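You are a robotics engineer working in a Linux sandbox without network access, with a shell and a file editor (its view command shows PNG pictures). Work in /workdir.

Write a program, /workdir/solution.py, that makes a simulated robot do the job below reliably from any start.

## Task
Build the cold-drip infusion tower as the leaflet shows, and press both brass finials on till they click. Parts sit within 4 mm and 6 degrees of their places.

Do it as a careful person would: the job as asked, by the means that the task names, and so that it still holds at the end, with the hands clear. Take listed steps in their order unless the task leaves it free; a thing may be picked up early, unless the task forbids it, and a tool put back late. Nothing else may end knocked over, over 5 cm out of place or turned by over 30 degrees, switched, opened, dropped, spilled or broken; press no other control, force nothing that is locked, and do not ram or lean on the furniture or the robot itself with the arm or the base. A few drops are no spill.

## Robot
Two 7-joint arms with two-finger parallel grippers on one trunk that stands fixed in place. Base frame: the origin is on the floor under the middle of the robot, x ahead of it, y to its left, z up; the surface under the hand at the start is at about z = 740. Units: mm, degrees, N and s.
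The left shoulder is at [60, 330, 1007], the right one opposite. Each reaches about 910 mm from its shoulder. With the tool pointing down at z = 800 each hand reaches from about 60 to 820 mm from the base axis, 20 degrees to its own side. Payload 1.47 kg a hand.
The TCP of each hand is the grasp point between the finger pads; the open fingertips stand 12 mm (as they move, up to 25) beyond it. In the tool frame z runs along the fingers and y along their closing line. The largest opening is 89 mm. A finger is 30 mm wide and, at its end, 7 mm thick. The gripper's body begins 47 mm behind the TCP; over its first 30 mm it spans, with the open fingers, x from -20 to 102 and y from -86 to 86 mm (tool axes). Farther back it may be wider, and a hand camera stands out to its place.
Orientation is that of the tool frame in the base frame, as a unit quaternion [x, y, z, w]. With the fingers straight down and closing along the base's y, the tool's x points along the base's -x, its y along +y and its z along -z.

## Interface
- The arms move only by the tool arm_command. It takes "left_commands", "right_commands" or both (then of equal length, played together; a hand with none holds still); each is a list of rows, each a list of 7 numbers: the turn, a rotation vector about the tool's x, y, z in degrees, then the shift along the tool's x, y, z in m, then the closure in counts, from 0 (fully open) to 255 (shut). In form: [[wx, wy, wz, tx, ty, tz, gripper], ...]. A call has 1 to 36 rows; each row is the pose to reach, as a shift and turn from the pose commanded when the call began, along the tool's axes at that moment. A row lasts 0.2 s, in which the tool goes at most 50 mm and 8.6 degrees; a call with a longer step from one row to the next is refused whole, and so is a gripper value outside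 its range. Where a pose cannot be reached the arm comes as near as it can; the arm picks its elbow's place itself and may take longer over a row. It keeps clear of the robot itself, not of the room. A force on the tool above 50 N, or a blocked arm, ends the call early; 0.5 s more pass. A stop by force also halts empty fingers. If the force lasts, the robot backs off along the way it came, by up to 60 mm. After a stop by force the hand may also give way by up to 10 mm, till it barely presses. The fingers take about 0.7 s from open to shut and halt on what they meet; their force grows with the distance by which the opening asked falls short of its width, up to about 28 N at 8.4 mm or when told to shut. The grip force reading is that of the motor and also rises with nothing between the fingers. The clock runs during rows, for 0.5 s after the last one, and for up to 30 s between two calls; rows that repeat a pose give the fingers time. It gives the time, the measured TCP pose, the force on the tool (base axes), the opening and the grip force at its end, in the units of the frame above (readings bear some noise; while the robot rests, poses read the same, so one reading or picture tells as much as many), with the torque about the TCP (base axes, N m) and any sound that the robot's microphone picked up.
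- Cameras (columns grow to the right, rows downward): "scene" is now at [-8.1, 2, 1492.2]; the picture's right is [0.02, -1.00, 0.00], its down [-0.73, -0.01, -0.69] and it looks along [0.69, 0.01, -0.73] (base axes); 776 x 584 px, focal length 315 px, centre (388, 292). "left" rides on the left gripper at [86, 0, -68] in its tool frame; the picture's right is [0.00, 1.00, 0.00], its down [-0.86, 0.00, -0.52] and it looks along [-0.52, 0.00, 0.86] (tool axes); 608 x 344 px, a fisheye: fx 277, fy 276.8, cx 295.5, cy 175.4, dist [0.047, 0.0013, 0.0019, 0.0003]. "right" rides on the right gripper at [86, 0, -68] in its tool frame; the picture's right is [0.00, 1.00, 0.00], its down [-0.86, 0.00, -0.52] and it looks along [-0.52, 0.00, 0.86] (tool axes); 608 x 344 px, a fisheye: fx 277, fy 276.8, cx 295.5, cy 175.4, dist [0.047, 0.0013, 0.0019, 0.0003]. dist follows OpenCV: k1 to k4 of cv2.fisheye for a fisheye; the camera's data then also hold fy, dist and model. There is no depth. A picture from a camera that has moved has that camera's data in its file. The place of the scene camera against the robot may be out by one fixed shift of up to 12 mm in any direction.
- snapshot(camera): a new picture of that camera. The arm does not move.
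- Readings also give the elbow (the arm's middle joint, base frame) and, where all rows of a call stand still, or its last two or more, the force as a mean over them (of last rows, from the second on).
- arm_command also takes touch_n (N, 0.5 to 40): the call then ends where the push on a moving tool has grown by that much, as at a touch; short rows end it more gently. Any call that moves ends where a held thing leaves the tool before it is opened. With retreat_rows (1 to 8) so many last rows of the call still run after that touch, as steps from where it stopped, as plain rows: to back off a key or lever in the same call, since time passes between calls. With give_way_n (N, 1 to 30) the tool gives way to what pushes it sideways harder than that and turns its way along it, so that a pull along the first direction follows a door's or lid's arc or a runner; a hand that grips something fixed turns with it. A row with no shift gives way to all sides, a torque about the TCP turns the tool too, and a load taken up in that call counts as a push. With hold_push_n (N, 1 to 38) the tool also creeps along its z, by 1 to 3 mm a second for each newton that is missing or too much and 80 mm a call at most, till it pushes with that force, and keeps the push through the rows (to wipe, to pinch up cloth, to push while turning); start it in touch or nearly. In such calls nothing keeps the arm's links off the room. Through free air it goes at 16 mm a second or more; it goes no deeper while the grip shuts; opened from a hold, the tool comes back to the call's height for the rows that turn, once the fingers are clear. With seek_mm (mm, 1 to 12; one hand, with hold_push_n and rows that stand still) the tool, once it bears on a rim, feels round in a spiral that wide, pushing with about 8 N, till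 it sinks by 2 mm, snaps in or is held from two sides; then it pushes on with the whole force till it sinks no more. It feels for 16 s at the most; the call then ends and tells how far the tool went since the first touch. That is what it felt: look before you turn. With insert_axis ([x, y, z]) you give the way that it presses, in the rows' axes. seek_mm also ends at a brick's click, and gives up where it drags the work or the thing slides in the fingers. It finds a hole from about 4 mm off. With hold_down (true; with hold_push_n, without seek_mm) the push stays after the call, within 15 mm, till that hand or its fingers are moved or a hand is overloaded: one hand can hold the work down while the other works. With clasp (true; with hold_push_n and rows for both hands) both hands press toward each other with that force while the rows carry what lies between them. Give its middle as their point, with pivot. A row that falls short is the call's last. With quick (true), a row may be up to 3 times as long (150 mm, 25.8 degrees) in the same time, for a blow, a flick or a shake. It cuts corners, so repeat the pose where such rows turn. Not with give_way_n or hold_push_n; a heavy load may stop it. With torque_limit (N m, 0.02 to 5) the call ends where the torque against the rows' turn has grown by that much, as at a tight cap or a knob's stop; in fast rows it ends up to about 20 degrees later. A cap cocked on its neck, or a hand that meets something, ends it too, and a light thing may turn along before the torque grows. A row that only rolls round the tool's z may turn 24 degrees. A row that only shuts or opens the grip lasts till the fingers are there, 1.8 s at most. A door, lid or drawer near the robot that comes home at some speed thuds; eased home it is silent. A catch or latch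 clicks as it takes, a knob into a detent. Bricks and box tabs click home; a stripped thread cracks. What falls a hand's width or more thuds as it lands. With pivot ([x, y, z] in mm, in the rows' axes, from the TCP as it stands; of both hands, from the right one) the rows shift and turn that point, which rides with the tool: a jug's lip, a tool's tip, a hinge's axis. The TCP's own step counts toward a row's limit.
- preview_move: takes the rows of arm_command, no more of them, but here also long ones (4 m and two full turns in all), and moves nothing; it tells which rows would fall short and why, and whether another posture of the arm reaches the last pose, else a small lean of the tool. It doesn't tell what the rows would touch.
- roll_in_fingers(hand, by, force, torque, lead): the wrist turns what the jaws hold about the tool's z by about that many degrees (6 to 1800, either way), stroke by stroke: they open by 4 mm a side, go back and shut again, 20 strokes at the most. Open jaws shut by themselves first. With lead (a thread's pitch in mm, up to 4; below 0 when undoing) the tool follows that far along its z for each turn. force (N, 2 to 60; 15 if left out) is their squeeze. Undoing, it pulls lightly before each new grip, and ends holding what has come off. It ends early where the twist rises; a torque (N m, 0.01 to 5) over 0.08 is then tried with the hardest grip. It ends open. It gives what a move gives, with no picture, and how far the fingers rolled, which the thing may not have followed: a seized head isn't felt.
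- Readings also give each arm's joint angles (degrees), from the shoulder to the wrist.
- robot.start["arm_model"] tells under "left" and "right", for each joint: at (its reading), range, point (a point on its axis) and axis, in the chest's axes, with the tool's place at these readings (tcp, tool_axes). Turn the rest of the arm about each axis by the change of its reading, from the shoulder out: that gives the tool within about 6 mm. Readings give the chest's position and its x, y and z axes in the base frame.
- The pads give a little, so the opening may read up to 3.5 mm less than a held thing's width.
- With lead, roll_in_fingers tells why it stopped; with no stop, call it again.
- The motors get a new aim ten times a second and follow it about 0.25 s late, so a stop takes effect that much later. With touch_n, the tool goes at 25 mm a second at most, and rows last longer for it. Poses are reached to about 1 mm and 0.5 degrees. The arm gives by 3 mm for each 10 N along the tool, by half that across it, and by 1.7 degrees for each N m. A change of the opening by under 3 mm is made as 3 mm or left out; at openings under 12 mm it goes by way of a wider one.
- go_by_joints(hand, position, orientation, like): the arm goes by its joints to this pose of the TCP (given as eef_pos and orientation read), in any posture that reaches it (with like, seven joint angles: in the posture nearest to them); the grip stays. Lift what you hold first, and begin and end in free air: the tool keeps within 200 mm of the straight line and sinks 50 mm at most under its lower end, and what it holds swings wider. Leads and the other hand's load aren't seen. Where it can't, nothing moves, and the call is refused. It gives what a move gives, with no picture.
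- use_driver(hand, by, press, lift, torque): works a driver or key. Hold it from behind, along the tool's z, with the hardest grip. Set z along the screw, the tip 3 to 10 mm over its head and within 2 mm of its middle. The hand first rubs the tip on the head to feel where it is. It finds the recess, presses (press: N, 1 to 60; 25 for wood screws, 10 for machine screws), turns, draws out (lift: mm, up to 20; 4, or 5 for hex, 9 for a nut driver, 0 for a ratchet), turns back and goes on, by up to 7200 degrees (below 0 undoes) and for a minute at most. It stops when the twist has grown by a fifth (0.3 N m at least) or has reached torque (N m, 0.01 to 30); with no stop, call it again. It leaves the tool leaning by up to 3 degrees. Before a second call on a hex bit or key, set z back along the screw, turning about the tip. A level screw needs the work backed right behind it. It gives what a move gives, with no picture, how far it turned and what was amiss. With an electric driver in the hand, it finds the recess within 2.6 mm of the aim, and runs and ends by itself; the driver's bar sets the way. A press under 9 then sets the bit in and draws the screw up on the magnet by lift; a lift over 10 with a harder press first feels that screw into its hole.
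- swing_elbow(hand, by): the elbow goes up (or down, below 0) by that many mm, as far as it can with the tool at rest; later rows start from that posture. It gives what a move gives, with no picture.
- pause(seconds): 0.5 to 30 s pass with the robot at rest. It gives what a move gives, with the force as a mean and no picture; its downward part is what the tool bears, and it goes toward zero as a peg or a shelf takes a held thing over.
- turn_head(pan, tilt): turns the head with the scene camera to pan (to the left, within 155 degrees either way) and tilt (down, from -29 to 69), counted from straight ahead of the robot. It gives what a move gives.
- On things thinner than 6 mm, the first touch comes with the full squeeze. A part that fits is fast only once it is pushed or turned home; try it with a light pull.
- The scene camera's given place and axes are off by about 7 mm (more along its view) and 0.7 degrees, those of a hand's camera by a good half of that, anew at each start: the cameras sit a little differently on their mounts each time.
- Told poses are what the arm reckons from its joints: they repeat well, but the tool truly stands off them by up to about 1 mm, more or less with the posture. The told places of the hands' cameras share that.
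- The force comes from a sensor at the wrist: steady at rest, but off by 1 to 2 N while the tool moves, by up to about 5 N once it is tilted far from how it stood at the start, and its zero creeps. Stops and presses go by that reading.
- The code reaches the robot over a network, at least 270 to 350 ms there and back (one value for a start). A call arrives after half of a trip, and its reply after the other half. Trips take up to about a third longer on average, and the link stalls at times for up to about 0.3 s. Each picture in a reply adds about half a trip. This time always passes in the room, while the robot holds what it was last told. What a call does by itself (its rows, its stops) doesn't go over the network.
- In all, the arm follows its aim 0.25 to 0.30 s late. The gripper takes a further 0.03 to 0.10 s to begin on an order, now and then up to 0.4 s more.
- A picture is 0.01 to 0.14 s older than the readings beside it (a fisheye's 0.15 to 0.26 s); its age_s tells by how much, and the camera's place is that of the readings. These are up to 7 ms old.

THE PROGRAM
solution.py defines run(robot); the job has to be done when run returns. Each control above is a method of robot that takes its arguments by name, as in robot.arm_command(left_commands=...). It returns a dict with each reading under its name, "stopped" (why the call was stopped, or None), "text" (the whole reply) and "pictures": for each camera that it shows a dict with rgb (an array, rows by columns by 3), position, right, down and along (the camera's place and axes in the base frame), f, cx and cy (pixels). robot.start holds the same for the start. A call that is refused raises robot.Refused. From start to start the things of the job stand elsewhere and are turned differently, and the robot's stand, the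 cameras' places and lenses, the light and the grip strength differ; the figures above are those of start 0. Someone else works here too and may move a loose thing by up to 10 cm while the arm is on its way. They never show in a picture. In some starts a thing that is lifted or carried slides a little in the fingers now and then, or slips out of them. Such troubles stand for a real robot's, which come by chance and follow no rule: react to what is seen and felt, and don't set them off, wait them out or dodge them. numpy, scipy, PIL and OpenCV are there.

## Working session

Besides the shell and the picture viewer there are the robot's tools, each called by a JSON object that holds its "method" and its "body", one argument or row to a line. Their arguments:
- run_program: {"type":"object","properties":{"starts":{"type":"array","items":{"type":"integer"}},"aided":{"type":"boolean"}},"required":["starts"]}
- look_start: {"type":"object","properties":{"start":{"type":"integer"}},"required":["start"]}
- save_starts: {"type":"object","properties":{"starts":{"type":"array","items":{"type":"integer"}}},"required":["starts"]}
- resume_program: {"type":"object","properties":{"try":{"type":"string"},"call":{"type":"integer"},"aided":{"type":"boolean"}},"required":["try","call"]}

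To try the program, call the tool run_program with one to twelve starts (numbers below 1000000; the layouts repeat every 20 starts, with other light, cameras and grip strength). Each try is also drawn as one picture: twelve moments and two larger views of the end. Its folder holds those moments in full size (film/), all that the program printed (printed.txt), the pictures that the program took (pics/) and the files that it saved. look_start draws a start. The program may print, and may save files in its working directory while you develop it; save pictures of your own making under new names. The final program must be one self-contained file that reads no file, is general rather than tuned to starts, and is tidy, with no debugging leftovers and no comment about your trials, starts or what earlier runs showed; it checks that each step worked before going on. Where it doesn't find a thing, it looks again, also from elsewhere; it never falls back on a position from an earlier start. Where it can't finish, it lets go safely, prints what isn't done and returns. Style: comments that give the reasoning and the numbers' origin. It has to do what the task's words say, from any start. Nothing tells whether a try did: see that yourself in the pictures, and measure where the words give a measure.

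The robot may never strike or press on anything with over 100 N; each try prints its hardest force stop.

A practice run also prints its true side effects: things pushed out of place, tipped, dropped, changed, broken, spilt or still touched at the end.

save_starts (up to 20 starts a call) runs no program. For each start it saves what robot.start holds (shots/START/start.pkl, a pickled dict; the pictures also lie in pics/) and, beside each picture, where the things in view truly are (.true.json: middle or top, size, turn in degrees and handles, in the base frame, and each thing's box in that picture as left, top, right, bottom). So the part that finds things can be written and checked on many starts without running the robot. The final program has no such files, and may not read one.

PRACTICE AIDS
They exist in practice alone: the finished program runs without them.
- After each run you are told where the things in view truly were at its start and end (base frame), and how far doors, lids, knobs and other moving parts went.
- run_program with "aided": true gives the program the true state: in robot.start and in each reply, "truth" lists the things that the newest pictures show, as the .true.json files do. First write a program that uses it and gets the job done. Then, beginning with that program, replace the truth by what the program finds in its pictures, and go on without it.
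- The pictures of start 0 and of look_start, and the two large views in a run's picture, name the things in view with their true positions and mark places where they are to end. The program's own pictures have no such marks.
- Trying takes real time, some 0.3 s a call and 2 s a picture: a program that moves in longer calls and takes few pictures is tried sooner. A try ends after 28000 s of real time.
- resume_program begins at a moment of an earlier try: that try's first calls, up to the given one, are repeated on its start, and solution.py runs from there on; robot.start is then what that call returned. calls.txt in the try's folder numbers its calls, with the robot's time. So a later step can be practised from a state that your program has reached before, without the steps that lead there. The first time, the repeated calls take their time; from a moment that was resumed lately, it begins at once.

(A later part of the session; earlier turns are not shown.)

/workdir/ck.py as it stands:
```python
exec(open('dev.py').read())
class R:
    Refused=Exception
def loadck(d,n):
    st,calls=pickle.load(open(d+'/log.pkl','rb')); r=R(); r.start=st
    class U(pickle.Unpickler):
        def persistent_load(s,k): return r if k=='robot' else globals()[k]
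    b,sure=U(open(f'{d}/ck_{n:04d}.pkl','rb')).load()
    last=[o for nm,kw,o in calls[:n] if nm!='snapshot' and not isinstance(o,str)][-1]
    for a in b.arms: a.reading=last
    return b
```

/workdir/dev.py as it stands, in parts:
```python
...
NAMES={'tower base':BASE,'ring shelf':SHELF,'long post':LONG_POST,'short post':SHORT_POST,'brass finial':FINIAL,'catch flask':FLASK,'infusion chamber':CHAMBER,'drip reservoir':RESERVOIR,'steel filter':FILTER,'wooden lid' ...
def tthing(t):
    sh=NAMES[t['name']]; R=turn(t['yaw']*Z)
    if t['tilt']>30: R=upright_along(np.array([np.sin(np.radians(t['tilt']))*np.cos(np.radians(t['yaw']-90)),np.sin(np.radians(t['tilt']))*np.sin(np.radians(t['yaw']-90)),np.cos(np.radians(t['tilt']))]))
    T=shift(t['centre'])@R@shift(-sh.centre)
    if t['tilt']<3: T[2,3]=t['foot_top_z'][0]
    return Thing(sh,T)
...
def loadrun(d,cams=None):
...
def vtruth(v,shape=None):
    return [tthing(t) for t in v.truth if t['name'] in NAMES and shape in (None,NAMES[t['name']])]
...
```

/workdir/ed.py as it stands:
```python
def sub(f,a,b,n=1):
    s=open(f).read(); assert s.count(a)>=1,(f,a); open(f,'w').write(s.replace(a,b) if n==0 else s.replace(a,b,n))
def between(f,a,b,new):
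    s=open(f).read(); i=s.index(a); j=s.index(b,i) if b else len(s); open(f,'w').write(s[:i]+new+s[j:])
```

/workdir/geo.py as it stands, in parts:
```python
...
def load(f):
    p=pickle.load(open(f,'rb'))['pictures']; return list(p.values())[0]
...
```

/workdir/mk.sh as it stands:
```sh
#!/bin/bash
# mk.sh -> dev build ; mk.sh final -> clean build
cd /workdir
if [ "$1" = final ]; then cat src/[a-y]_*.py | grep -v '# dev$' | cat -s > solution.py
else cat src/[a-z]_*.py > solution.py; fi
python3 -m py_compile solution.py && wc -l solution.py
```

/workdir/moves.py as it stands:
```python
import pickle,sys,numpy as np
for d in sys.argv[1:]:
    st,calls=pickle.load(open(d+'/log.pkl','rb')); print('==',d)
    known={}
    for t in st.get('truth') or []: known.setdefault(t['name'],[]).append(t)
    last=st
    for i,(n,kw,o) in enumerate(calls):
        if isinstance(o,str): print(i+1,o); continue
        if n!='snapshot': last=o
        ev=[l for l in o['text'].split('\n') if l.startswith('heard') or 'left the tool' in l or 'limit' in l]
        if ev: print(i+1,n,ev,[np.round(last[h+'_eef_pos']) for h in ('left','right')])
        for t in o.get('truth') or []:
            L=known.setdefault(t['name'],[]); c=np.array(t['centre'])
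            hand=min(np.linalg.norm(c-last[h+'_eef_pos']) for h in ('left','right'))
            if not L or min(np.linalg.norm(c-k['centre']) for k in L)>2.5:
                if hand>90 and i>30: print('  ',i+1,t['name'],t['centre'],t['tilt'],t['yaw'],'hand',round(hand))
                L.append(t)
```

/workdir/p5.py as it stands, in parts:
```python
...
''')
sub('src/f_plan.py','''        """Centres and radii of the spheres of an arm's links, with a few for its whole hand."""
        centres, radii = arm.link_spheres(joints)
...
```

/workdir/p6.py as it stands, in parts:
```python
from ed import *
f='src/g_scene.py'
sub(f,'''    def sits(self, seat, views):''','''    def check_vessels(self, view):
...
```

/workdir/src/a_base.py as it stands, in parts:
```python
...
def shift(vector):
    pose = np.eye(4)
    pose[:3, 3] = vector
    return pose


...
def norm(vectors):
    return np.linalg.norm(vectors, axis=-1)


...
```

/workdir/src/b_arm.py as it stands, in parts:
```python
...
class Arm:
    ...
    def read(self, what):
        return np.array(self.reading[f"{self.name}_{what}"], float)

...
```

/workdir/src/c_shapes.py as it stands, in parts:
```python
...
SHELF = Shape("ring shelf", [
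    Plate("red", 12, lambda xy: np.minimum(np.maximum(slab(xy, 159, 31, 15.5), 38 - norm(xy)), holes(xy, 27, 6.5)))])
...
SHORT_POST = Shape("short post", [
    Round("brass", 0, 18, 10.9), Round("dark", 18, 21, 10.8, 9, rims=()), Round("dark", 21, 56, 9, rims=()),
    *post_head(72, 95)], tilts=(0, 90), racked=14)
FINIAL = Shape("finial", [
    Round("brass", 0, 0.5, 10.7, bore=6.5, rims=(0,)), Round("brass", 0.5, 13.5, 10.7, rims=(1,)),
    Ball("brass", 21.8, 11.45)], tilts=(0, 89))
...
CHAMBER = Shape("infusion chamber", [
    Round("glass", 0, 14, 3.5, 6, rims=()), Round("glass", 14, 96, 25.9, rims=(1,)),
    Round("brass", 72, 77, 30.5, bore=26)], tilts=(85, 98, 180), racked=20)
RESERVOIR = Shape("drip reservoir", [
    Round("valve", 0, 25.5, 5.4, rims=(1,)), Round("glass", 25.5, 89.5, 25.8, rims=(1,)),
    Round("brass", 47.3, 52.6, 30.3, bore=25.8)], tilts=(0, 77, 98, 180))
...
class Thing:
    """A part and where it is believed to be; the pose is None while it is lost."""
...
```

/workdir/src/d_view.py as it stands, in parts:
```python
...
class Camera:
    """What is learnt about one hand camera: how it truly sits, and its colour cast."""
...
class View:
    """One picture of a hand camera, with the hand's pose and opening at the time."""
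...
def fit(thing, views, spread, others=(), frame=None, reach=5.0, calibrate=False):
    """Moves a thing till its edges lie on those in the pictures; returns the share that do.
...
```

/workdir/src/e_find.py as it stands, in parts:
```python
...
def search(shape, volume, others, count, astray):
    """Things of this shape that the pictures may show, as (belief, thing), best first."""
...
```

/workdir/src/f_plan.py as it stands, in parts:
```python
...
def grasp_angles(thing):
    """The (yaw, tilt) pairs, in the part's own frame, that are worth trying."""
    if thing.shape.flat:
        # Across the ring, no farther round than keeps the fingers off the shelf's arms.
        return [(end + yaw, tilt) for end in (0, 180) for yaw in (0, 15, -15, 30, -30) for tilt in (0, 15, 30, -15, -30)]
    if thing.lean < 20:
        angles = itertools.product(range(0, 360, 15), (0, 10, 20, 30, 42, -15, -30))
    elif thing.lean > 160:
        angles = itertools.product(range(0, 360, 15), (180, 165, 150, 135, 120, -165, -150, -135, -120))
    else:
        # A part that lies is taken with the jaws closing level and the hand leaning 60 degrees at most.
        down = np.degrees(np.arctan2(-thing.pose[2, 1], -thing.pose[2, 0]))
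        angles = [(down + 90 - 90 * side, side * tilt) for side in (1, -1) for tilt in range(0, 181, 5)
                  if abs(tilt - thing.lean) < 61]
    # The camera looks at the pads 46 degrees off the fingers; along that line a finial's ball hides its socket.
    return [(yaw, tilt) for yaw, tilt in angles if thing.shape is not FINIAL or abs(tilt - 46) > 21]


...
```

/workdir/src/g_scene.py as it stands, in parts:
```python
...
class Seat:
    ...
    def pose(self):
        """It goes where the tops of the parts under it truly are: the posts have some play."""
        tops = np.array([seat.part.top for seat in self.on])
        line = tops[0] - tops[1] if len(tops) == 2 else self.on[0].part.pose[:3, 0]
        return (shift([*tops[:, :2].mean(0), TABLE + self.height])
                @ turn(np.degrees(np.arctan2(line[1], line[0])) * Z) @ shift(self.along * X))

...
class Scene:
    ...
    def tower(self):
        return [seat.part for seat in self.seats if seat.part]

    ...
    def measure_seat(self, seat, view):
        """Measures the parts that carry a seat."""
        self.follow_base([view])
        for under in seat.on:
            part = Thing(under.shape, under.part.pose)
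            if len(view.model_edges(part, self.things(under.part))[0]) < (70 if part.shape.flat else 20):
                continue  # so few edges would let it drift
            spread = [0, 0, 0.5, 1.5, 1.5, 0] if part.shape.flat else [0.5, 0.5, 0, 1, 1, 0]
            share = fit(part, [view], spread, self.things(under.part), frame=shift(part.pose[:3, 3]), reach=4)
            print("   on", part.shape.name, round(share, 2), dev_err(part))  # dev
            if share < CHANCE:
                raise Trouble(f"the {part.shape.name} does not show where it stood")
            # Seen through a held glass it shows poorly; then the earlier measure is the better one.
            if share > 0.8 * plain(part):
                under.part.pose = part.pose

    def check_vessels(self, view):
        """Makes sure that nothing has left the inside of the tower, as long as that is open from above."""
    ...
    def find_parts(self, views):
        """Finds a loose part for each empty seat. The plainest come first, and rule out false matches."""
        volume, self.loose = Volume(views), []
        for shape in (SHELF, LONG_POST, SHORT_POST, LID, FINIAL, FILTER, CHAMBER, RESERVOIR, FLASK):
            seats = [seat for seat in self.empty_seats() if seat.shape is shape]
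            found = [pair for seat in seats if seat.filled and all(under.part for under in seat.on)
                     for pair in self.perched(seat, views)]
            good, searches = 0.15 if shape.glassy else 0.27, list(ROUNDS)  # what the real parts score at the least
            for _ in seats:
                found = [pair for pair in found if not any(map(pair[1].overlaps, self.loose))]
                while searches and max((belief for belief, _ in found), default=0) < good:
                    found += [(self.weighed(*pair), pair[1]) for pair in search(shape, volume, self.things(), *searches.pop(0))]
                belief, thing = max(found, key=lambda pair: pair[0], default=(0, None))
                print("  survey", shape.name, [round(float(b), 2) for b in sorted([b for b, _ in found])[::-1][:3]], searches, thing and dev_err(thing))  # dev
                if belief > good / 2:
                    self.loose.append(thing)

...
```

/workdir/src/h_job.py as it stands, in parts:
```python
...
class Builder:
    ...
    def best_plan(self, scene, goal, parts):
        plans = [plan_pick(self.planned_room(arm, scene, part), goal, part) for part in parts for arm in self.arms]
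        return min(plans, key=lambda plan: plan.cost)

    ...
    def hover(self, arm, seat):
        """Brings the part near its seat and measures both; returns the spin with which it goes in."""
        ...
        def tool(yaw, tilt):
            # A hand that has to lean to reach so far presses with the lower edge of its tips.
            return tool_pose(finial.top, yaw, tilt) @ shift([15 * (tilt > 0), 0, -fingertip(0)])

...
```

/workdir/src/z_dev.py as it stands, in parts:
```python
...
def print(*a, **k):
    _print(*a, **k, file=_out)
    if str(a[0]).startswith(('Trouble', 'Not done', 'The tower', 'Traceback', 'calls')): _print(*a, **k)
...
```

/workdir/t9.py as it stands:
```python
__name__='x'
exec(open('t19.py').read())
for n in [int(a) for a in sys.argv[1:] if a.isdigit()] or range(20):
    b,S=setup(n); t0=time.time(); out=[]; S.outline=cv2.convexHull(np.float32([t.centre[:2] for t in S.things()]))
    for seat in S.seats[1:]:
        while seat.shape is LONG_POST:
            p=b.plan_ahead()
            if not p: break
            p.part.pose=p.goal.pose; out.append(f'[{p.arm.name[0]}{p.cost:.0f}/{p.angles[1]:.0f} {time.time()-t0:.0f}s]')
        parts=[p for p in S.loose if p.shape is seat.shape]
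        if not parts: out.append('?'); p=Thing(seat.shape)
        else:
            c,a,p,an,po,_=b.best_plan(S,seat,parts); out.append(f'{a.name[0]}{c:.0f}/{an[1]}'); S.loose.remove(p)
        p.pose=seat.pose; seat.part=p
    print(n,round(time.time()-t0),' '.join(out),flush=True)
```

```bash
cd /workdir && export OMP_NUM_THREADS=1 OPENBLAS_NUM_THREADS=1 && cp -r src old/src_ctx9 && python3 - <<'E'
from ed import *
sub('src/f_plan.py','(0, 10, 20, 30, 42, -15, -30))','(0, 10, 20, 30, 42, 70, -15, -30))')
E
(python3 -u t9.py 0 1 2 3 4 5 6 7 8 9 | grep -v -e SPOT -e '^ \[' > o1.txt &  python3 -u t9.py 10 11 12 13 14 15 16 17 18 19 | grep -v -e SPOT -e '^ \[' > o2.txt; wait); cat o1.txt o2.txt
```

```text
0 25 r83/0 l37/0 l32/0 r45/0 r57/0 r76/0 l44/10 l32/0 l86/0 r115/90 l119/90 l77/20 r56/0
1 50 r86/0 [l94/90 24s] l38/0 l41/0 l48/0 r58/0 r74/0 l46/10 l32/0 l59/0 r103/90 l121/90 r54/10 r98/10
2 29 l84/0 l37/0 l31/0 r45/0 r57/0 r73/0 l37/0 l32/0 l46/0 l129/90 l145/90 r43/0 r55/0
3 31 l83/0 l38/0 l31/0 l50/0 r58/0 l84/0 l38/0 l32/0 l56/0 l114/90 l122/90 r146/70 l56/0
4 34 r82/0 l48/0 l70/20 l49/0 r75/0 l97/0 l38/0 l31/0 l66/0 l113/90 r132/90 r64/20 l58/0
5 45 r83/0 [r146/-85 23s] l38/0 l31/0 r43/0 r57/0 l73/0 r32/0 l31/0 r45/0 r112/90 r121/90 l42/0 r83/0
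6 21 l84/0 l53/10 l57/10 l55/0 r59/0 l74/0 l47/10 l37/0 l50/0 r158/85 r190/100 l74/20 r101/10
7 22 r85/0 l82/30 l39/10 r115/15 r98/10 r123/10 l77/30 l40/10 l144/15 r138/90 r138/90 r64/20 r135/20
8 29 r84/0 l36/0 l32/0 r48/0 r58/0 r76/0 l35/0 l31/0 l50/0 r118/90 l154/95 l42/0 r97/10
9 29 r81/0 l38/0 l32/0 r53/0 r58/0 r85/0 l37/0 l32/0 l65/0 l113/90 r118/90 r44/0 r56/0
10 74 r84/0 [l108/90 23s] [l129/-90 54s] l38/0 l31/0 l55/0 l58/0 r73/0 l36/0 l31/0 r134/-15 r106/90 r119/90 r42/0 l56/0
11 23 l83/0 l38/0 l61/-15 l46/0 r70/0 l74/0 l37/0 l32/0 l55/0 l118/90 l165/90 r54/10 l56/0
12 65 r83/0 [l108/-85 16s] [l157/-85 46s] l37/0 l31/0 r45/0 r58/0 l73/0 r32/0 l31/0 l52/0 r116/90 r172/90 r98/-30 l56/0
13 36 r84/0 [r67/90 17s] l58/10 l53/10 r46/0 r65/0 r90/0 l46/10 l40/10 l65/0 r104/90 r122/90 r145/70 r107/10
14 28 r82/0 l38/0 l32/0 l46/0 r58/0 r74/0 l37/0 l31/0 r50/0 r118/90 r129/90 l42/0 l58/0
15 35 l84/0 l37/0 l39/10 r45/0 r57/0 l83/0 l36/0 l39/10 r45/0 r118/90 r117/90 r101/60 r127/10
16 53 l84/0 [r112/-90 19s] [r169/-100 32s] l38/0 l31/0 l51/0 r57/0 l73/0 r35/0 l31/0 r51/0 l136/90 r109/90 r42/0 r61/0
17 24 r80/0 l89/30 l41/10 r114/15 r98/10 r119/10 r75/30 l40/10 r119/15 r119/90 l119/90 r73/10 r135/20
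18 39 r84/0 [r154/105 17s] l38/0 l41/10 r46/0 r57/0 l116/10 l37/0 l51/20 l116/15 r106/90 r123/90 r41/0 r55/0
19 28 r82/0 l38/0 l41/0 r61/0 r58/0 l73/0 l38/0 l32/0 l66/0 r117/90 l125/90 l42/0 r56/0
```

```bash
cd /workdir && for s in 180 194 197; do echo == $s; grep -n -B9 -A3 Trouble runs/030_start$s/dev.txt | cut -c1-200; grep -e ^PICK -e Trouble runs/030_start$s/dev.txt | tail -7| cut -c1-120; python3 moves.py runs/030_start$s; done
```

```text
== 180
221-   held 0.63 [ 0.1 -1.  -0.   0.8  0.3  0.2] before err[-1.7  0.7 -0.1] lean 2.1/0 after err[-1.   0.6 -0.4] lean 1.1/0
222-PLACE 39.0 285 [22. 16. 10. 77. -3. 87. -0.] call 278
223-    route right 2 short [0.0, 0.0] ends [25.  20.8] tried 13
224-   held 0.64 [ 0.1 -0.3 -0.   0.7  0.1 -1.1] before err[-1.6 -0.3 -1.8] lean 0.4/1 after err[-1.   0.  -0.7] lean 0.7/1
225-   base 0.71 err[-0.8  0.6 -0. ] lean 0.0/0 dyaw -0.3
226-   on drip reservoir 0.67 err[-0.6  0.6  0.4] lean 0.2/0
227-   over (0, 0) [ 1.4 -0.9  1.6] 
228-   down 0.8 True [-0.2 -0.3  0.7] 18.7 []
229-   set wooden lid 0.71 [-1.   0.5 -0.  -1.3  3.3 -5.9] err[-4.  -0.7 -5.2] lean 1.2/0
230:Trouble: the wooden lid does not seem to sit in its place.
231-    route left 2 short [0.0, 0.0] ends [25.  13.7] tried 25
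232-  base [np.float64(0.5775148936296971), np.float64(0.5359683964150799)] err[-0.7  1.7 -0. ] lean 0.0/0 dyaw -0.1
233-   base 0.73 err[-0.2  0.9 -0. ] lean 0.0/0 dyaw -0.1
PICK short post left 46.0 [300  10] [ 11.  39.  10.  78.  -0.  55. -41.] call 154
PICK ring shelf left 115.0 [210   0] [-13.  19.  10. 119.  -5.  43. -47.] call 171
PICK finial left 115.0 [-0. 90.] [ 12.  23.  10. 112.  -7.  46. 106.] call 188
PICK finial right 119.0 [-0. 90.] [ 31.  11.  10. 129.  -2.  40. -66.] call 221
PICK drip reservoir left 76.0 [270  20] [ 15.  52.  10.  59.  12.  63. -74.] call 251
PICK wooden lid right 56.0 [15  0] [ -3.  16.  10. 119.  -4.  45.  -6.] call 269
Trouble: the wooden lid does not seem to sit in its place.
== runs/030_start180
219 arm_command ['heard: snap'] [array([ 563.,   23., 1042.]), array([ 177., -331., 1223.])]
249 arm_command ['heard: snap'] [array([ 177.,  332., 1223.]), array([ 566., -103., 1042.])]
== 194
185-   push 0.1 [0. 0. 0.] []
186-   push 4.7 [ 0.5  0.6 -0.2] []
187-   push 9.7 [ 0.6  0.4 -0.3] []
188-   push 14.6 [ 0.2  0.4 -0.5] []
189-   push 19.5 [ 0.5  0.2 -0.6] []
190-   push 24.6 [ 0.5  0.4 -0.7] []
191-   push 27.3 [ 0.4  0.2 -1.7] ['heard: snap']
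192-PICK drip reservoir left 43.0 [300   0] [44. 44. 10. 68. -7. 69. -7.] call 249
193-   look 0.06 moved [-1.5  5.5  0. ] False err[-2.2  4.8  0.7] lean 0.2/0 (old)
194:Trouble: the drip reservoir is not where it was seen.
195-    route left 2 short [0.0, 0.0] ends [25. 25.] tried 11
196-    route left 2 short [0.0, 0.0] ends [25.   9.6] tried 33
197-  base [np.float64(0.5038633519388982), np.float64(0.4999092177057564)] err[-0.2 -1.  -0. ] lean 0.0/0 dyaw -0.3
PICK finial right 124.0 [ 0. 90.] [  21.   -0.   10.  143.    1.   38. -135.] call 183
PICK finial right 129.0 [ 0. 90.] [ -1.  20.  10. 116.  -7.  45.  99.] call 215
PICK drip reservoir left 43.0 [300   0] [44. 44. 10. 68. -7. 69. -7.] call 249
Trouble: the drip reservoir is not where it was seen.
PICK drip reservoir right 100.0 [ 45 150] [  1.  24.  10. 108.  19.  70.  38.] call 288
PICK drip reservoir left 97.0 [-0. 60.] [ -0.  12.  10. 122.   5.  56.  29.] call 306
PICK wooden lid left 60.0 [300   0] [55. 56. 10. 55. -9. 71.  4.] call 326
== runs/030_start194
193 REFUSED it found no way there; nothing moved
213 arm_command ['heard: snap'] [array([ 510.,   66., 1042.]), array([ 177., -332., 1224.])]
225 REFUSED it found no way there; nothing moved
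247 arm_command ['heard: snap'] [array([ 177.,  332., 1223.]), array([ 545.,  -57., 1042.])]
   253 drip reservoir [460.0, -144.0, 793.0] 134 136.0 hand 98
   254 drip reservoir [446.0, -128.0, 790.0] 163 133.0 hand 111
   255 drip reservoir [472.0, -151.0, 784.0] 180 139.0 hand 217
== 197
204-   on ring shelf 0.77 err[-0.2  0.1 -0. ] lean 0.0/0 dyaw 0.1
205-   finial 0.47 err[-0.2  0.7  0.3] lean 0.0/0
206-   push 0.1 [0. 0. 0.] []
207-   push 4.1 [ 0.2 -0.3 -0.1] []
208-   push 7.5 [-0.2 -0.1 -0.2] []
209-   push 11.5 [ 0.4  0.  -0.4] []
210-   push 14.6 [-0.2  0.1 -1.3] ['heard: snap']
211-SPOT inf inf [[   0.     0.     1. ]
212- [ 724.7 -108.9  986. ]]
213:Trouble: no grasp brings the finial to its place.
214-    route left 2 short [0.0, 0.0] ends [25.  11.6] tried 33
215-  base [np.float64(0.5407183180494828), np.float64(0.5344927141901655)] err[ 0.7 -1.3 -0. ] lean 0.0/0 dyaw -0.2
216-   base 0.67 err[ 0.6 -0.8 -0. ] lean 0.0/0 dyaw -0.1
PICK short post left 82.0 [300  30] [  4.  38.  10.  88.  27.  38. -68.] call 149
PICK ring shelf right 119.0 [30 15] [ 34.  52.  10.  68.   0.  47. -33.] call 166
PICK finial right 116.0 [-0. 90.] [ -6.  -0.  10. 143.   2.  37. -83.] call 185
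Trouble: no grasp brings the finial to its place.
PICK finial left 140.0 [ 0. 90.] [ 22.   9.  10. 131.  -1.  40. -97.] call 286
PICK drip reservoir right 75.0 [345  20] [ 26.   8.  10. 127. -29.  36.  73.] call 323
PICK wooden lid right 135.0 [60 20] [ -30.   15.   10.  123.   26.   42. -100.] call 340
== runs/030_start197
   41 infusion tower leaflet [946.0, -126.0, 873.0] 0 -81.0 hand 276
251 arm_command ['heard: snap'] [array([ 660.,   -6., 1045.]), array([ 178., -331., 1223.])]
296 REFUSED it found no way there; nothing moved
321 arm_command ['heard: snap'] [array([ 177.,  332., 1223.]), array([ 725., -108., 1044.])]
```

```bash
cd /workdir && export OMP_NUM_THREADS=1 OPENBLAS_NUM_THREADS=1 && cat cl.py && python3 cl.py runs/030_start194 246 258 | cut -c1-220; grep "survey drip" runs/030_start194/dev.txt; python3 - <<'E'
import pickle,numpy as np
st,calls=pickle.load(open('/workdir/runs/030_start194/log.pkl','rb'))
prev=None
print([ (t['centre'],t['tilt']) for t in st['truth'] if 'reserv' in t['name']])
for i,(n,kw,o) in enumerate(calls):
    if isinstance(o,str): continue
    for t in o.get('truth') or []:
        if 'reserv' in t['name']:
            k=(tuple(t['centre']),t['tilt'])
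            if k!=prev: print(i+1,n,k,o.get('clock'))
            prev=k; 
E
cat runs/030_start194/printed.txt | tail -20
```

```text
import pickle,sys,numpy as np
np.set_printoptions(precision=0,suppress=True,linewidth=220)
d=sys.argv[1]; a,b=int(sys.argv[2]),int(sys.argv[3])
st,calls=pickle.load(open(d+'/log.pkl','rb'))
for i,(n,kw,o) in enumerate(calls,1):
    if not a<=i<=b: continue
    if isinstance(o,str): print(i,n,kw.get('hand'),np.array(kw.get('position',0)),np.array(kw.get('like',0)),o); continue
    if n=='snapshot': print(i,n,kw); continue
    h=kw.get('hand') or ('left' if 'left_commands' in kw else 'right')
    tx=[l for l in o['text'].split('\n') if not l.startswith(('left_', 'right_', 'chest', 'head', 'clock', 'stops so', 'left joints', 'right joints')) and 'changed by as much' not in l]
    print(i,n,h,'t',round(o['clock'],1),'like',np.array(kw.get('like',0)),'->',np.array(o[h+'_eef_pos']),np.array(o[h+'_joint angles']),'w',o[h+'_width'],'F',np.array(o[h+'_force']),tx)
246 arm_command right t 518.8 like 0 -> [ 545.  -56. 1043.] [18. 15. 14. 87. -4. 77.  2.] w 0.0 F [-1. -0. 25.] []
247 arm_command right t 520.2 like 0 -> [ 545.  -57. 1042.] [18. 14. 14. 88. -4. 77.  2.] w 0.0 F [-1.  0. 28.] ['heard: snap']
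248 arm_command right t 522.3 like 0 -> [ 545.  -56. 1043.] [18. 16. 14. 85. -4. 80.  2.] w 0.0 F [0. 0. 0.] []
249 arm_command right t 524.2 like 0 -> [ 545.  -57. 1083.] [19. 17. 14. 77. -4. 87.  2.] w 0.0 F [0. 0. 0.] []
250 go_by_joints right t 528.5 like [-22. -56.  10. 112.   0. 122.   0.] -> [ 177. -332. 1223.] [-21. -56.  10. 112.  -0. 122.   1.] w 0.0 F [0. 0. 0.] []
251 arm_command left t 530.6 like 0 -> [ 177.  332. 1223.] [-21. -56.  10. 112.  -0. 122.   1.] w 71.2 F [0. 0. 0.] []
252 go_by_joints left t 534.1 like [42. 20. 10. 88. -3. 73. -8.] -> [ 429. -106.  990.] [41. 20. 10. 88. -3. 73. -8.] w 71.2 F [ 0. -0.  0.] []
253 go_by_joints left t 535.6 like [44. 44. 10. 68. -7. 69. -7.] -> [ 488. -176.  881.] [44. 44.  9. 67. -7. 69. -7.] w 71.2 F [ 0. -0.  0.] []
254 snapshot {'camera': 'left'}
255 go_by_joints left t 543.8 like [42. 20. 10. 87. -3. 73. -8.] -> [ 430. -106.  992.] [41. 20. 11. 88. -4. 73. -8.] w 71.2 F [ 0. -0.  0.] []
256 go_by_joints left t 547.2 like [-22. -56.  10. 112.   0. 122.   0.] -> [ 178.  332. 1224.] [-21. -56.  10. 112.  -0. 122.   1.] w 71.2 F [0. 0. 0.] []
257 arm_command left t 548.9 like 0 -> [ 178.  332. 1224.] [-21. -56.  10. 112.  -0. 122.   1.] w 88.7 F [ 0. -0.  0.] []
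258 arm_command right t 550.9 like 0 -> [ 178. -332. 1224.] [-21. -56.  10. 112.  -0. 122.   1.] w 88.7 F [-0.  0. -0.] []
  survey drip reservoir [0.39, 0.1, 0.09] [(64, False), (24, True)] err[-0.8 -0.7  0.7] lean 0.2/0
  survey drip reservoir [0.12, 0.12, 0.08] [] err[-0.7 -0.8  1.4] lean 179.7/180
[([488.0, -175.0, 784.0], 0)]
1 go_by_joints ((488.0, -175.0, 784.0), 0) 3.8
253 go_by_joints ((460.0, -144.0, 793.0), 134) 535.6
254 snapshot ((446.0, -128.0, 790.0), 163) None
255 go_by_joints ((472.0, -151.0, 784.0), 180) 543.8
294 arm_command ((472.0, -151.0, 785.0), 180) 641.1
295 arm_command ((471.0, -151.0, 830.0), 180) 643.2
297 go_by_joints ((379.0, -152.0, 988.0), 129) 646.8
298 go_by_joints ((386.0, 145.0, 1135.0), 98) 648.6
299 go_by_joints ((431.0, 210.0, 814.0), 98) 650.7
300 snapshot ((431.0, 211.0, 815.0), 98) None
301 arm_command ((460.0, 220.0, 796.0), 96) 653.5
302 arm_command ((460.0, 222.0, 771.0), 96) 658.0
303 arm_command ((455.0, 212.0, 768.0), 79) 659.7
305 arm_command ((451.0, 217.0, 769.0), 77) 665.0
317 arm_command ((451.0, 217.0, 814.0), 77) 693.2
319 go_by_joints ((477.0, 67.0, 1275.0), 1) 697.7
320 go_by_joints ((527.0, 35.0, 1054.0), 1) 699.2
321 snapshot ((527.0, 36.0, 1055.0), 1) None
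322 arm_command ((528.0, 6.0, 1034.0), 0) 701.8
323 arm_command ((529.0, 6.0, 982.0), 0) 707.3
324 arm_command ((529.0, 6.0, 981.0), 0) 709.0
Trouble: the drip reservoir is not where it was seen.
The tower is built.
calls 344 cpu 215
```

```bash
cd /workdir && export OMP_NUM_THREADS=1 OPENBLAS_NUM_THREADS=1 && ls runs/030_start197/*.pkl | tr '\n' ' '; grep "survey finial" runs/030_start197/dev.txt; cat > t65.py <<'E'
exec(open('ck.py').read())
d='runs/030_start197'
ns=sorted(int(f[-8:-4]) for f in glob.glob(d+'/ck_*.pkl'))
n=max(k for k in ns if k<260); n2=min(k for k in ns if k>n)
for n in (n,n2):
    b=loadck(d,n); s=b.scene
    rs=[p for p in s.loose if p.shape is FINIAL]
    seat=[x for x in s.seats if x.shape is FINIAL and not x.part][0]
    print(n,[(r.centre,r.lean,r.pose[:3,2]) for r in rs],seat.pose[:3,3],s.wall)
    if not rs: continue
    r=rs[0]
    p=b.best_plan(s,seat,[r]); print(n,p.cost,p.arm.name,p.angles)
    c=s.clutter; near=c[norm((c-r.centre)[:,:2])<80]; print(len(near),near[np.argsort(-near[:,2])][:5])
    s.clutter=c[:0]; p=b.best_plan(s,seat,[r]); print(' no clutter',p.cost,p.arm.name,p.angles)
E
python3 -u t65.py; grep -n -e PICK -e SPOT -e put runs/030_start197/dev.txt | cut -c1-150
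```

```text
runs/030_start197/ck_0000.pkl runs/030_start197/ck_0045.pkl runs/030_start197/ck_0063.pkl runs/030_start197/ck_0081.pkl runs/030_start197/ck_0100.pkl runs/030_start197/ck_0116.pkl runs/030_start197/ck_0132.pkl runs/030_start197/ck_0149.pkl runs/030_start197/ck_0166.pkl runs/030_start197/ck_0185.pkl runs/030_start197/ck_0239.pkl runs/030_start197/ck_0253.pkl runs/030_start197/ck_0305.pkl runs/030_start197/ck_0323.pkl runs/030_start197/ck_0340.pkl runs/030_start197/ck_0357.pkl runs/030_start197/log.pkl   survey finial [0.56, 0.56, 0.56] [(64, False), (24, True)] err[ 1.2 -0.2  0.4] lean 88.7/89
  survey finial [0.56, 0.55, 0.35] [(64, False), (24, True)] err[-0.3  0.6  0.2] lean 88.7/89
  survey finial [0.27, 0.27, 0.19] [(64, False), (24, True)] err[1.1 0.  0.3] lean 88.8/89
253 [(array([446.23,  94.75, 751.38]), np.float64(88.72913260526514), array([-0.62, -0.78,  0.02]))] [ 724.74 -108.85  986.  ] 492.0
253 inf left (np.float64(-0.026298545445627042), 70)
65 [[419.29 117.6  790.28]
 [421.07 141.5  789.18]
 [418.51 114.31 789.1 ]
 [418.28 148.34 789.04]
 [417.73 133.13 788.79]]
 no clutter 134.21976709508996 left (np.float64(-0.026298545445627042), 90)
15:PICK catch flask right 80.0 [0 0] [ -8.  11.  10. 128.  -3.  41.   4.] call 30
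27:SPOT inf inf [[  0.    0.    1. ]
29:PICK long post left 57.0 [300  10] [ -2.  46.  10.  56.   1.  72. -56.] call 45
42:PICK long post left 74.0 [315  30] [ -4.  28.  10.  94.  24.  38. -57.] call 63
56:PICK ring shelf right 114.0 [-30  15] [45. 35. 10. 99. -7. 32. -3.] call 81
70:PICK infusion chamber right 99.0 [15 10] [-4. 34. 10. 81. -5. 55. -9.] call 100
83:PICK steel filter right 119.0 [45 10] [ 32.   9.  10. 120.  -1.  41.  -2.] call 116
96:PICK short post left 50.0 [285  10] [  6.  52.  10.  56.   1.  68. -64.] call 132
111:PICK short post left 82.0 [300  30] [  4.  38.  10.  88.  27.  38. -68.] call 149
123:PICK ring shelf right 119.0 [30 15] [ 34.  52.  10.  68.   0.  47. -33.] call 166
139:PICK finial right 116.0 [-0. 90.] [ -6.  -0.  10. 143.   2.  37. -83.] call 185
211:SPOT inf inf [[   0.     0.     1. ]
228:PICK finial left 140.0 [ 0. 90.] [ 22.   9.  10. 131.  -1.  40. -97.] call 286
255:PICK drip reservoir right 75.0 [345  20] [ 26.   8.  10. 127. -29.  36.  73.] call 323
267:PICK wooden lid right 135.0 [60 20] [ -30.   15.   10.  123.   26.   42. -100.] call 340Traceback (most recent call last):
  File "/workdir/t65.py", line 8, in <module>
    seat=[x for x in s.seats if x.shape is FINIAL and not x.part][0]
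         ~~~~~~~~~~~~~~~~~~~~~~~~~~~~~~~~~~~~~~~~~~~~~~~~~~~~~~~~^^^
IndexError: list index out of range
```

```bash
cd /workdir && sed -n 139,203p runs/030_start197/dev.txt | cut -c1-200; for d in runs/030_* runs/028_* runs/027_*; do echo $d $(grep -c "^   over" $d/dev.txt) $(grep -c "^PICK" $d/dev.txt) $(grep -c SLID $d/dev.txt); done
```

```text
PICK finial right 116.0 [-0. 90.] [ -6.  -0.  10. 143.   2.  37. -83.] call 185
   look 0.82 moved [-0.3 -0.5 -0.5] False err[-0.6  0.1 -0.2] lean 88.1/89
   near 0.87 moved [-0.1 -0.1  0.3] err[-0.7 -0.   0.1] lean 88.6/89 False
   grip 22.8 [-0.2  0.5 -0.3 -0.1  0.9 -0.1]
   held 0.84 [ 0.   0.7  0.2 -0.   0.3  0. ] before err[-0.3 -0.   0.5] lean 88.6/88 after err[ 0.  -0.1  0.4] lean 87.9/88
PLACE 47.0 195 [ 49.  44.  10.  76. -92. 100. 120.] call 194
    route right 2 short [0.0, 0.0] ends [25. 25.] tried 21
   held 0.77 [ 0.   0.   0.3  0.5 -1.   1.1] before err[-0.9  0.6 -1.9] lean 0.2/2 after err[ 0.6  0.6 -1.4] lean 0.2/2
   base 0.23 err[0.8 0.8 0. ] lean 0.0/0 dyaw -0.2
   on ring shelf 0.67 err[-0.9  2.9 -0. ] lean 0.0/0 dyaw 0.2
   over (0, 0) [-0.1 -0.8 -0.3] 
   down 7.5 True [-1.3 -1.1  0.2] 22.8 []
   held 0.8 [-0.  -0.3  0.3  0.  -0.   0.1] before err[ 0.8  0.4 -1.9] lean 0.3/2 after err[ 0.9  0.3 -1.9] lean 0.2/2
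   short 7.6
PLACE 50.0 210 [  45.   29.   10.   99. -100.   85.  127.] call 201
   held 0.8 [-0.   0.1  0.3 -0.1  0.2  0.2] before err[ 0.5  0.7 -2.4] lean 0.2/2 after err[ 0.7  0.4 -2.5] lean 0.4/2
   base 0.63 err[ 0.1 -0.   0. ] lean 0.0/0 dyaw -0.0
   on ring shelf 0.68 err[-2.8  3.9 -0. ] lean 0.0/0 dyaw 0.1
   over (0, 0) [-0.1  0.2  0.5] 
   down 7.1 True [-1.6 -0.9  0.6] 22.8 []
   held 0.84 [-0.  -0.1  0.3 -0.2 -0.1  0.3] before err[ 0.3  0.9 -2.3] lean 0.3/1 after err[ 0.7  0.9 -2.5] lean 0.3/1
   short 7.0
PLACE 53.0 210 [  46.   29.   10.   99. -100.   85.  126.] call 207
   held 0.78 [-0.  -0.1  0.1 -0.2  0.3  0.5] before err[ 0.1  0.6 -1.6] lean 0.2/1 after err[ 0.4  0.1 -1.8] lean 0.3/1
   base 0.66 err[0.2 0.  0. ] lean 0.0/0 dyaw -0.2
   on ring shelf 0.67 err[-2.2  3.4 -0. ] lean 0.0/0 dyaw 0.2
   over (2, 0) [ 0.8 -0.8  0.7] 
   down 6.8 True [-1.  -1.2  0.3] 22.8 []
   held 0.89 [-0.  -0.3  0.2 -0.5 -0.4 -0.3] before err[ 0.6 -0.1 -2.6] lean 0.4/1 after err[ 0.5  0.4 -3.1] lean 0.5/1
   short 6.4
PLACE 50.0 210 [  46.   29.   10.  100. -100.   86.  126.] call 213
   held 0.82 [-0.   0.2  0.1  0.1  0.2  0.2] before err[ 0.8  1.1 -2.2] lean 0.2/1 after err[ 0.9  0.9 -2.1] lean 0.4/1
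   base 0.69 err[-0.2 -0.2  0. ] lean 0.0/0 dyaw -0.3
   on ring shelf 0.64 err[-2.7  4.1 -0. ] lean 0.0/0 dyaw 0.1
   over (-2, 0) [ 0.5 -0.  -0.3] 
   down 6.4 True [-0.9 -0.8  0.6] 22.8 []
   held 0.88 [-0.  -0.1  0.1  0.   0.2  0.3] before err[ 0.9  0.3 -2. ] lean 0.2/1 after err[ 1.1  0.  -2. ] lean 0.3/1
   short 6.5
PLACE 53.0 210 [  46.   29.   10.   99. -100.   86.  126.] call 219
   held 0.76 [ 0.  -0.1  0.2 -0.6 -1.5 -1. ] before err[ 1.1 -1.2 -2.3] lean 0.1/1 after err[ 0.9  0.5 -2.9] lean 0.2/1
   base 0.64 err[-0.3 -0.3  0. ] lean 0.0/0 dyaw -0.3
   on ring shelf 0.64 err[-2.4  4.  -0. ] lean 0.0/0 dyaw 0.2
   over (0, 2) [-0.4  1.  -0. ] 
   down 5.7 True [-0.8 -1.1  0.5] 22.8 []
   held 0.85 [-0.   0.   0.1  0.5  1.3  0.9] before err[ 0.6  1.5 -2.8] lean 0.0/1 after err[ 0.9 -0.1 -2.3] lean 0.1/1
   short 6.2
PLACE 53.0 210 [  46.   29.   10.   99. -100.   86.  126.] call 225
   held 0.76 [-0.   0.4  0.1  0.  -0.2  0.1] before err[ 0.8  0.4 -2.9] lean 0.2/1 after err[ 1.1  0.5 -2.8] lean 0.4/1
   base 0.74 err[0.4 0.2 0. ] lean 0.0/0 dyaw -0.4
   on ring shelf 0.64 err[-2.2  4.1 -0. ] lean 0.0/0 dyaw 0.2
   over (0, -2) [-0.6 -0.8 -0.5] 
   down 6.5 True [-1.6 -1.7  0.5] 22.8 []
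   held 0.87 [ 0.  -0.5 -0.  -0.3  0.3 -0.3] before err[ 1.5  0.4 -2. ] lean 0.3/0 after err[ 1.1  0.2 -2.2] lean 0.5/0
   short 6.3
PLACE 51.0 210 [  46.   29.   10.   99. -100.   86.  126.] call 231
   held 0.73 [-0.   0.3  0.  -0.  -0.  -0.1] before err[ 1.   0.  -2.2] lean 0.2/1 after err[ 0.9  0.1 -2.3] lean 0.4/1
   base 0.77 err[0.1 0.  0. ] lean 0.0/0 dyaw -0.4
   on ring shelf 0.65 err[-2.8  4.  -0. ] lean 0.0/0 dyaw 0.2
   over (3.5, 0) [-0.5  0.4 -0.1] 
   down -3.4 False [-1.4 -1.9  2.6] 22.8 []
   held 0.87 [-0.  -0.1  0.  -0.  -0.3  0. ] before err[ 0.6 -0.3 -2.9] lean 0.1/1 after err[ 0.8 -0.  -2.9] lean 0.1/1
   short -3.4
   set finial 0.68 [-1.   0.7 -0.  -3.5 -0.8 -1.2] err[-0.5  1.5 -0.7] lean 1.3/0
PRESS left 33.0 [330  15] [23. 34. 10. 56. -6. 76.  2.] call 239
   base 0.59 err[0.2 0.1 0. ] lean 0.0/0 dyaw -0.1
runs/030_start180 14 13 0
runs/030_start181 14 14 0
runs/030_start182 13 13 0
runs/030_start183 14 16 1
runs/030_start184 13 15 2
runs/030_start186 13 15 2
runs/030_start187 13 13 0
runs/030_start189 13 13 0
runs/030_start193 14 14 0
runs/030_start194 14 15 0
runs/030_start197 19 13 0
runs/030_start198 14 14 0
runs/028_start161 14 15 0
runs/028_start164 6 6 0
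runs/028_start165 15 15 0
runs/028_start167 13 13 0
runs/028_start168 13 13 0
runs/028_start170 14 16 0
runs/028_start171 13 13 0
runs/028_start172 15 15 0
runs/028_start175 13 14 1
runs/028_start176 15 16 0
runs/028_start177 13 15 0
runs/028_start179 13 14 1
runs/027_start140 13 13 0
runs/027_start142 13 14 1
runs/027_start143 13 16 0
runs/027_start146 17 17 0
runs/027_start149 13 15 0
runs/027_start150 16 16 0
runs/027_start152 14 15 0
runs/027_start153 14 14 0
runs/027_start154 14 13 0
runs/027_start155 14 13 0
runs/027_start156 15 16 0
runs/027_start158 14 15 0
```

```bash
cd /workdir && export OMP_NUM_THREADS=1 OPENBLAS_NUM_THREADS=1 && cat > t66.py <<'E'
exec(open('ck.py').read())
import re
out=[]
for d in sorted(glob.glob('runs/02[78]_start*')+glob.glob('runs/030_start*')):
    ns=sorted(int(f[-8:-4]) for f in glob.glob(d+'/ck_*.pkl'))
    b=loadck(d,ns[1]); V,_=loadrun(d,b.cameras)
    txt=open(d+'/dev.txt').read()
    places=[int(m) for m in re.findall(r'PLACE .* call (\d+)',txt)]
    for n in places:
        v=next((v for v in V if v.n>n),None)
        if v is None or not v.truth: continue
        T=vtruth(v); tcp=v.tool[:3,3]
        held=min(T,key=lambda t:norm(t.centre-tcp)) if T else None
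        if held is None or held.shape not in (FINIAL,SHORT_POST,CHAMBER,RESERVOIR) or norm(held.centre-tcp)>60: continue
        z=978 if held.shape in (FINIAL,RESERVOIR) else 894
        sh=[t for t in v.truth if t['name']=='ring shelf' and abs(t['centre'][2]-z)<3]
        if not sh or norm(np.array(sh[0]['centre'])-tcp)>200: continue
        bb=loadck(d,max(k for k in ns if k<=n))
        seat=[s for s in bb.scene.seats if s.shape is SHELF][z>900]
        if not seat.part: continue
        ht=min([t for t in v.truth if NAMES.get(t['name']) is held.shape],key=lambda t:norm(np.array(t['centre'])-tcp))
        v.truth=None; v.rgb=None
        out.append(dict(d=d,n=v.n,pic=v.picture,tool=v.tool,width=v.width,corr=v.camera.correction,held=held.shape.name,ht=ht,st=sh[0],prior=seat.part.pose,others=[(t.shape.name,t.pose) for t in bb.scene.tower() if t is not seat.part]))
    print(d,len(out),flush=True)
pickle.dump(out,open('v/hover.pkl','wb'))
E
python3 -u t66.py | tail -2
```

```text
runs/030_start197 218
runs/030_start198 224
```

```bash
cd /workdir && export OMP_NUM_THREADS=1 OPENBLAS_NUM_THREADS=1 && cat > t67.py <<'E'
exec(open('ck.py').read())
import re,collections
H=pickle.load(open('v/hover.pkl','rb'))
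BY={s.name:s for s in NAMES.values()}
def helderr(h):
    L=open(h['d']+'/dev.txt').read().split('\n')
    k=max(i for i,l in enumerate(L) if l.startswith('PLACE') and int(l.split()[-1])<h['n'])
    l=next(l for l in L[k:] if l.startswith('   held'))
    m=re.search(r'after err\[(.*?)\]',l)
    return np.array(m[1].split(),float) if m else np.full(3,np.nan)
variants={'z0':[0,0,.5,1.5,1.5,0],'z.5':[0,0,.5,1.5,1.5,.5],'z1':[0,0,.5,1.5,1.5,1],'z2':[0,0,.5,1.5,1.5,2],'z1t':[.5,.5,.5,1.5,1.5,1],'z1xy.7':[0,0,.5,.7,.7,1]}
R=collections.defaultdict(list)
for h in H:
    cam=Camera(); cam.correction=h['corr']; v=View(h['pic'],cam,h['tool'],h['width'])
    others=[Thing(BY[n],p) for n,p in h['others']]+[tthing(h['ht'])]
    he=helderr(h); c=np.array(h['st']['centre'])
    pe=Thing(SHELF,h['prior']).centre-c
    R[h['held'],'prior'].append([*pe,*(pe-he),0])
    line=f"{h['d'][5:]} {h['n']} {h['held'][:6]} held {he} prior {pe}"
    for name,sp in variants.items():
        t=Thing(SHELF,h['prior']); s=fit(t,[v],sp,others,frame=shift(t.pose[:3,3]),reach=4); e=t.centre-c
        R[h['held'],name].append([*e,*(e-he),s]); 
        if name in('z0','z1'): line+=f" {name} {e} {s:.2f}"
        if name=='z0': bad=norm((e-he)[:2])>2.5
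    if bad: print(line)
for k,a in sorted(R.items()):
    a=np.array(a); a=a[np.isfinite(a).all(1)]; ab=norm(a[:,:2]); rel=norm(a[:,3:5])
    print(k,len(a),'abs rms %.2f max %.1f | rel rms %.2f p90 %.2f max %.1f | z mean %.2f sd %.2f share %.2f'%(np.sqrt((ab**2).mean()),ab.max(),np.sqrt((rel**2).mean()),np.percentile(rel,90),rel.max(),a[:,2].mean(),a[:,2].std(),a[:,6].mean()))
E
python3 -u t67.py
```

```text
027_start146 315 finial held [-4.3  2.3  0.4] prior [-1.39 -0.6   0.  ] z0 [-1.19  0.18 -0.  ] 0.80 z1 [-0.76 -0.59 -0.9 ] 0.81
028_start165 222 finial held [ 2.2 -0.7  2.8] prior [ 0.47 -1.2   0.  ] z0 [ 2.66 -3.88  0.  ] 0.81 z1 [ 1.38 -2.04  2.  ] 0.83
028_start165 253 finial held [-0.1  1.9  1.7] prior [-0.45 -0.96  0.  ] z0 [-0.61  4.83  0.  ] 0.76 z1 [-0.11  3.41  1.26] 0.80
028_start165 259 finial held [1.5 0.4 2.5] prior [-0.45 -0.96  0.  ] z0 [0.9  4.18 0.  ] 0.72 z1 [1.13 2.19 1.65] 0.77
030_start193 215 finial held [ 2.3 -1.9 -1.9] prior [0.34 0.09 0.  ] z0 [ 0.7   0.29 -0.  ] 0.71 z1 [ 1.69 -1.66 -1.85] 0.77
030_start197 197 finial held [ 0.6  0.6 -1.4] prior [-0.26  0.35  0.  ] z0 [-0.92  2.83 -0.  ] 0.68 z1 [ 0.54  1.47 -1.76] 0.73
030_start197 203 finial held [ 0.7  0.4 -2.5] prior [-0.26  0.35  0.  ] z0 [-2.74  3.86 -0.  ] 0.68 z1 [ 0.41  0.93 -2.78] 0.76
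030_start197 209 finial held [ 0.4  0.1 -1.8] prior [-0.26  0.35  0.  ] z0 [-2.15  3.39 -0.  ] 0.69 z1 [ 0.79  0.82 -2.59] 0.78
030_start197 215 finial held [ 0.9  0.9 -2.1] prior [-0.26  0.35  0.  ] z0 [-2.72  4.05 -0.  ] 0.64 z1 [ 0.73  0.88 -2.79] 0.72
030_start197 221 finial held [ 0.9  0.5 -2.9] prior [-0.26  0.35  0.  ] z0 [-2.29  3.87 -0.  ] 0.66 z1 [ 0.73  1.23 -2.56] 0.74
030_start197 227 finial held [ 1.1  0.5 -2.8] prior [-0.26  0.35  0.  ] z0 [-2.17  4.04 -0.  ] 0.65 z1 [ 0.96  1.28 -2.67] 0.76
030_start197 233 finial held [ 0.9  0.1 -2.3] prior [-0.26  0.35  0.  ] z0 [-2.72  3.92 -0.  ] 0.65 z1 [ 0.51  0.96 -2.72] 0.76
('drip reservoir', 'prior') 35 abs rms 0.93 max 1.7 | rel rms 1.10 p90 1.62 max 2.1 | z mean 0.04 sd 0.18 share 0.00
('drip reservoir', 'z.5') 35 abs rms 0.90 max 2.4 | rel rms 0.80 p90 1.10 max 1.6 | z mean -0.15 sd 0.48 share 0.63
('drip reservoir', 'z0') 35 abs rms 0.89 max 2.1 | rel rms 0.79 p90 1.19 max 1.6 | z mean 0.04 sd 0.18 share 0.62
('drip reservoir', 'z1') 35 abs rms 0.90 max 2.4 | rel rms 0.80 p90 1.10 max 1.6 | z mean -0.24 sd 0.63 share 0.63
('drip reservoir', 'z1t') 35 abs rms 0.90 max 2.4 | rel rms 0.80 p90 1.12 max 1.5 | z mean -0.28 sd 0.62 share 0.63
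('drip reservoir', 'z1xy.7') 35 abs rms 0.88 max 2.2 | rel rms 0.80 p90 1.10 max 1.5 | z mean -0.24 sd 0.62 share 0.63
('drip reservoir', 'z2') 35 abs rms 0.91 max 2.4 | rel rms 0.81 p90 1.11 max 1.6 | z mean -0.27 sd 0.71 share 0.63
('finial', 'prior') 81 abs rms 0.93 max 2.1 | rel rms 1.45 p90 2.20 max 4.1 | z mean -0.00 sd 0.00 share 0.00
('finial', 'z.5') 81 abs rms 1.49 max 3.8 | rel rms 1.16 p90 1.65 max 4.3 | z mean -0.62 sd 0.65 share 0.77
('finial', 'z0') 81 abs rms 2.07 max 4.9 | rel rms 1.91 p90 3.21 max 5.3 | z mean -0.00 sd 0.00 share 0.74
('finial', 'z1') 81 abs rms 1.48 max 3.4 | rel rms 1.12 p90 1.57 max 4.6 | z mean -0.88 sd 0.93 share 0.77
('finial', 'z1t') 81 abs rms 1.48 max 3.2 | rel rms 1.16 p90 1.68 max 4.8 | z mean -0.93 sd 0.86 share 0.77
('finial', 'z1xy.7') 81 abs rms 1.24 max 2.7 | rel rms 1.02 p90 1.41 max 4.5 | z mean -0.70 sd 1.03 share 0.77
('finial', 'z2') 81 abs rms 1.51 max 3.3 | rel rms 1.15 p90 1.63 max 4.6 | z mean -0.96 sd 1.03 share 0.77
('infusion chamber', 'prior') 36 abs rms 0.93 max 2.1 | rel rms 0.89 p90 1.27 max 1.7 | z mean 0.00 sd 0.00 share 0.00
('infusion chamber', 'z.5') 36 abs rms 0.99 max 2.2 | rel rms 0.86 p90 1.36 max 1.7 | z mean -0.24 sd 0.53 share 0.67
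('infusion chamber', 'z0') 36 abs rms 0.95 max 2.1 | rel rms 0.88 p90 1.39 max 1.7 | z mean -0.00 sd 0.00 share 0.67
('infusion chamber', 'z1') 36 abs rms 1.00 max 2.3 | rel rms 0.86 p90 1.38 max 1.7 | z mean -0.30 sd 0.70 share 0.67
('infusion chamber', 'z1t') 36 abs rms 1.00 max 2.3 | rel rms 0.86 p90 1.40 max 1.7 | z mean -0.27 sd 0.71 share 0.68
('infusion chamber', 'z1xy.7') 36 abs rms 1.00 max 2.3 | rel rms 0.85 p90 1.37 max 1.7 | z mean -0.30 sd 0.70 share 0.67
('infusion chamber', 'z2') 36 abs rms 1.01 max 2.3 | rel rms 0.86 p90 1.39 max 1.7 | z mean -0.32 sd 0.75 share 0.67
('short post', 'prior') 72 abs rms 1.19 max 2.9 | rel rms 1.50 p90 2.10 max 3.8 | z mean 0.01 sd 0.03 share 0.00
('short post', 'z.5') 72 abs rms 1.00 max 2.5 | rel rms 1.03 p90 1.62 max 2.1 | z mean -0.44 sd 0.43 share 0.58
('short post', 'z0') 72 abs rms 0.97 max 2.3 | rel rms 1.08 p90 1.65 max 2.2 | z mean 0.01 sd 0.03 share 0.57
('short post', 'z1') 72 abs rms 1.02 max 2.5 | rel rms 1.02 p90 1.54 max 2.1 | z mean -0.65 sd 0.57 share 0.58
('short post', 'z1t') 72 abs rms 1.03 max 2.5 | rel rms 1.05 p90 1.64 max 2.2 | z mean -0.59 sd 0.55 share 0.58
('short post', 'z1xy.7') 72 abs rms 0.99 max 2.5 | rel rms 1.01 p90 1.50 max 2.1 | z mean -0.60 sd 0.57 share 0.58
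('short post', 'z2') 72 abs rms 1.04 max 2.6 | rel rms 1.02 p90 1.54 max 2.1 | z mean -0.74 sd 0.66 share 0.58
```

```bash
cd /workdir && python3 - <<'E'
from ed import *
sub('src/g_scene.py','''            spread = [0, 0, 0.5, 1.5, 1.5, 0] if part.shape.flat else [0.5, 0.5, 0, 1, 1, 0]
''','''            # A plate's height is known, but the camera's is not quite, which from a low sight would look like a shift.
            spread = [0, 0, 0.5, 0.8, 0.8, 1] if part.shape.flat else [0.5, 0.5, 0, 1, 1, 0]
''')
sub('src/g_scene.py','''                under.part.pose = part.pose

    def check_vessels''','''                under.part.pose = shift((under.part.pose - part.pose)[2, 3] * Z) @ part.pose

    def check_vessels''')
sub('src/g_scene.py','if belief > good / 2:','if belief > good / 3:')
E
./mk.sh
```

```text
1944 solution.py
```

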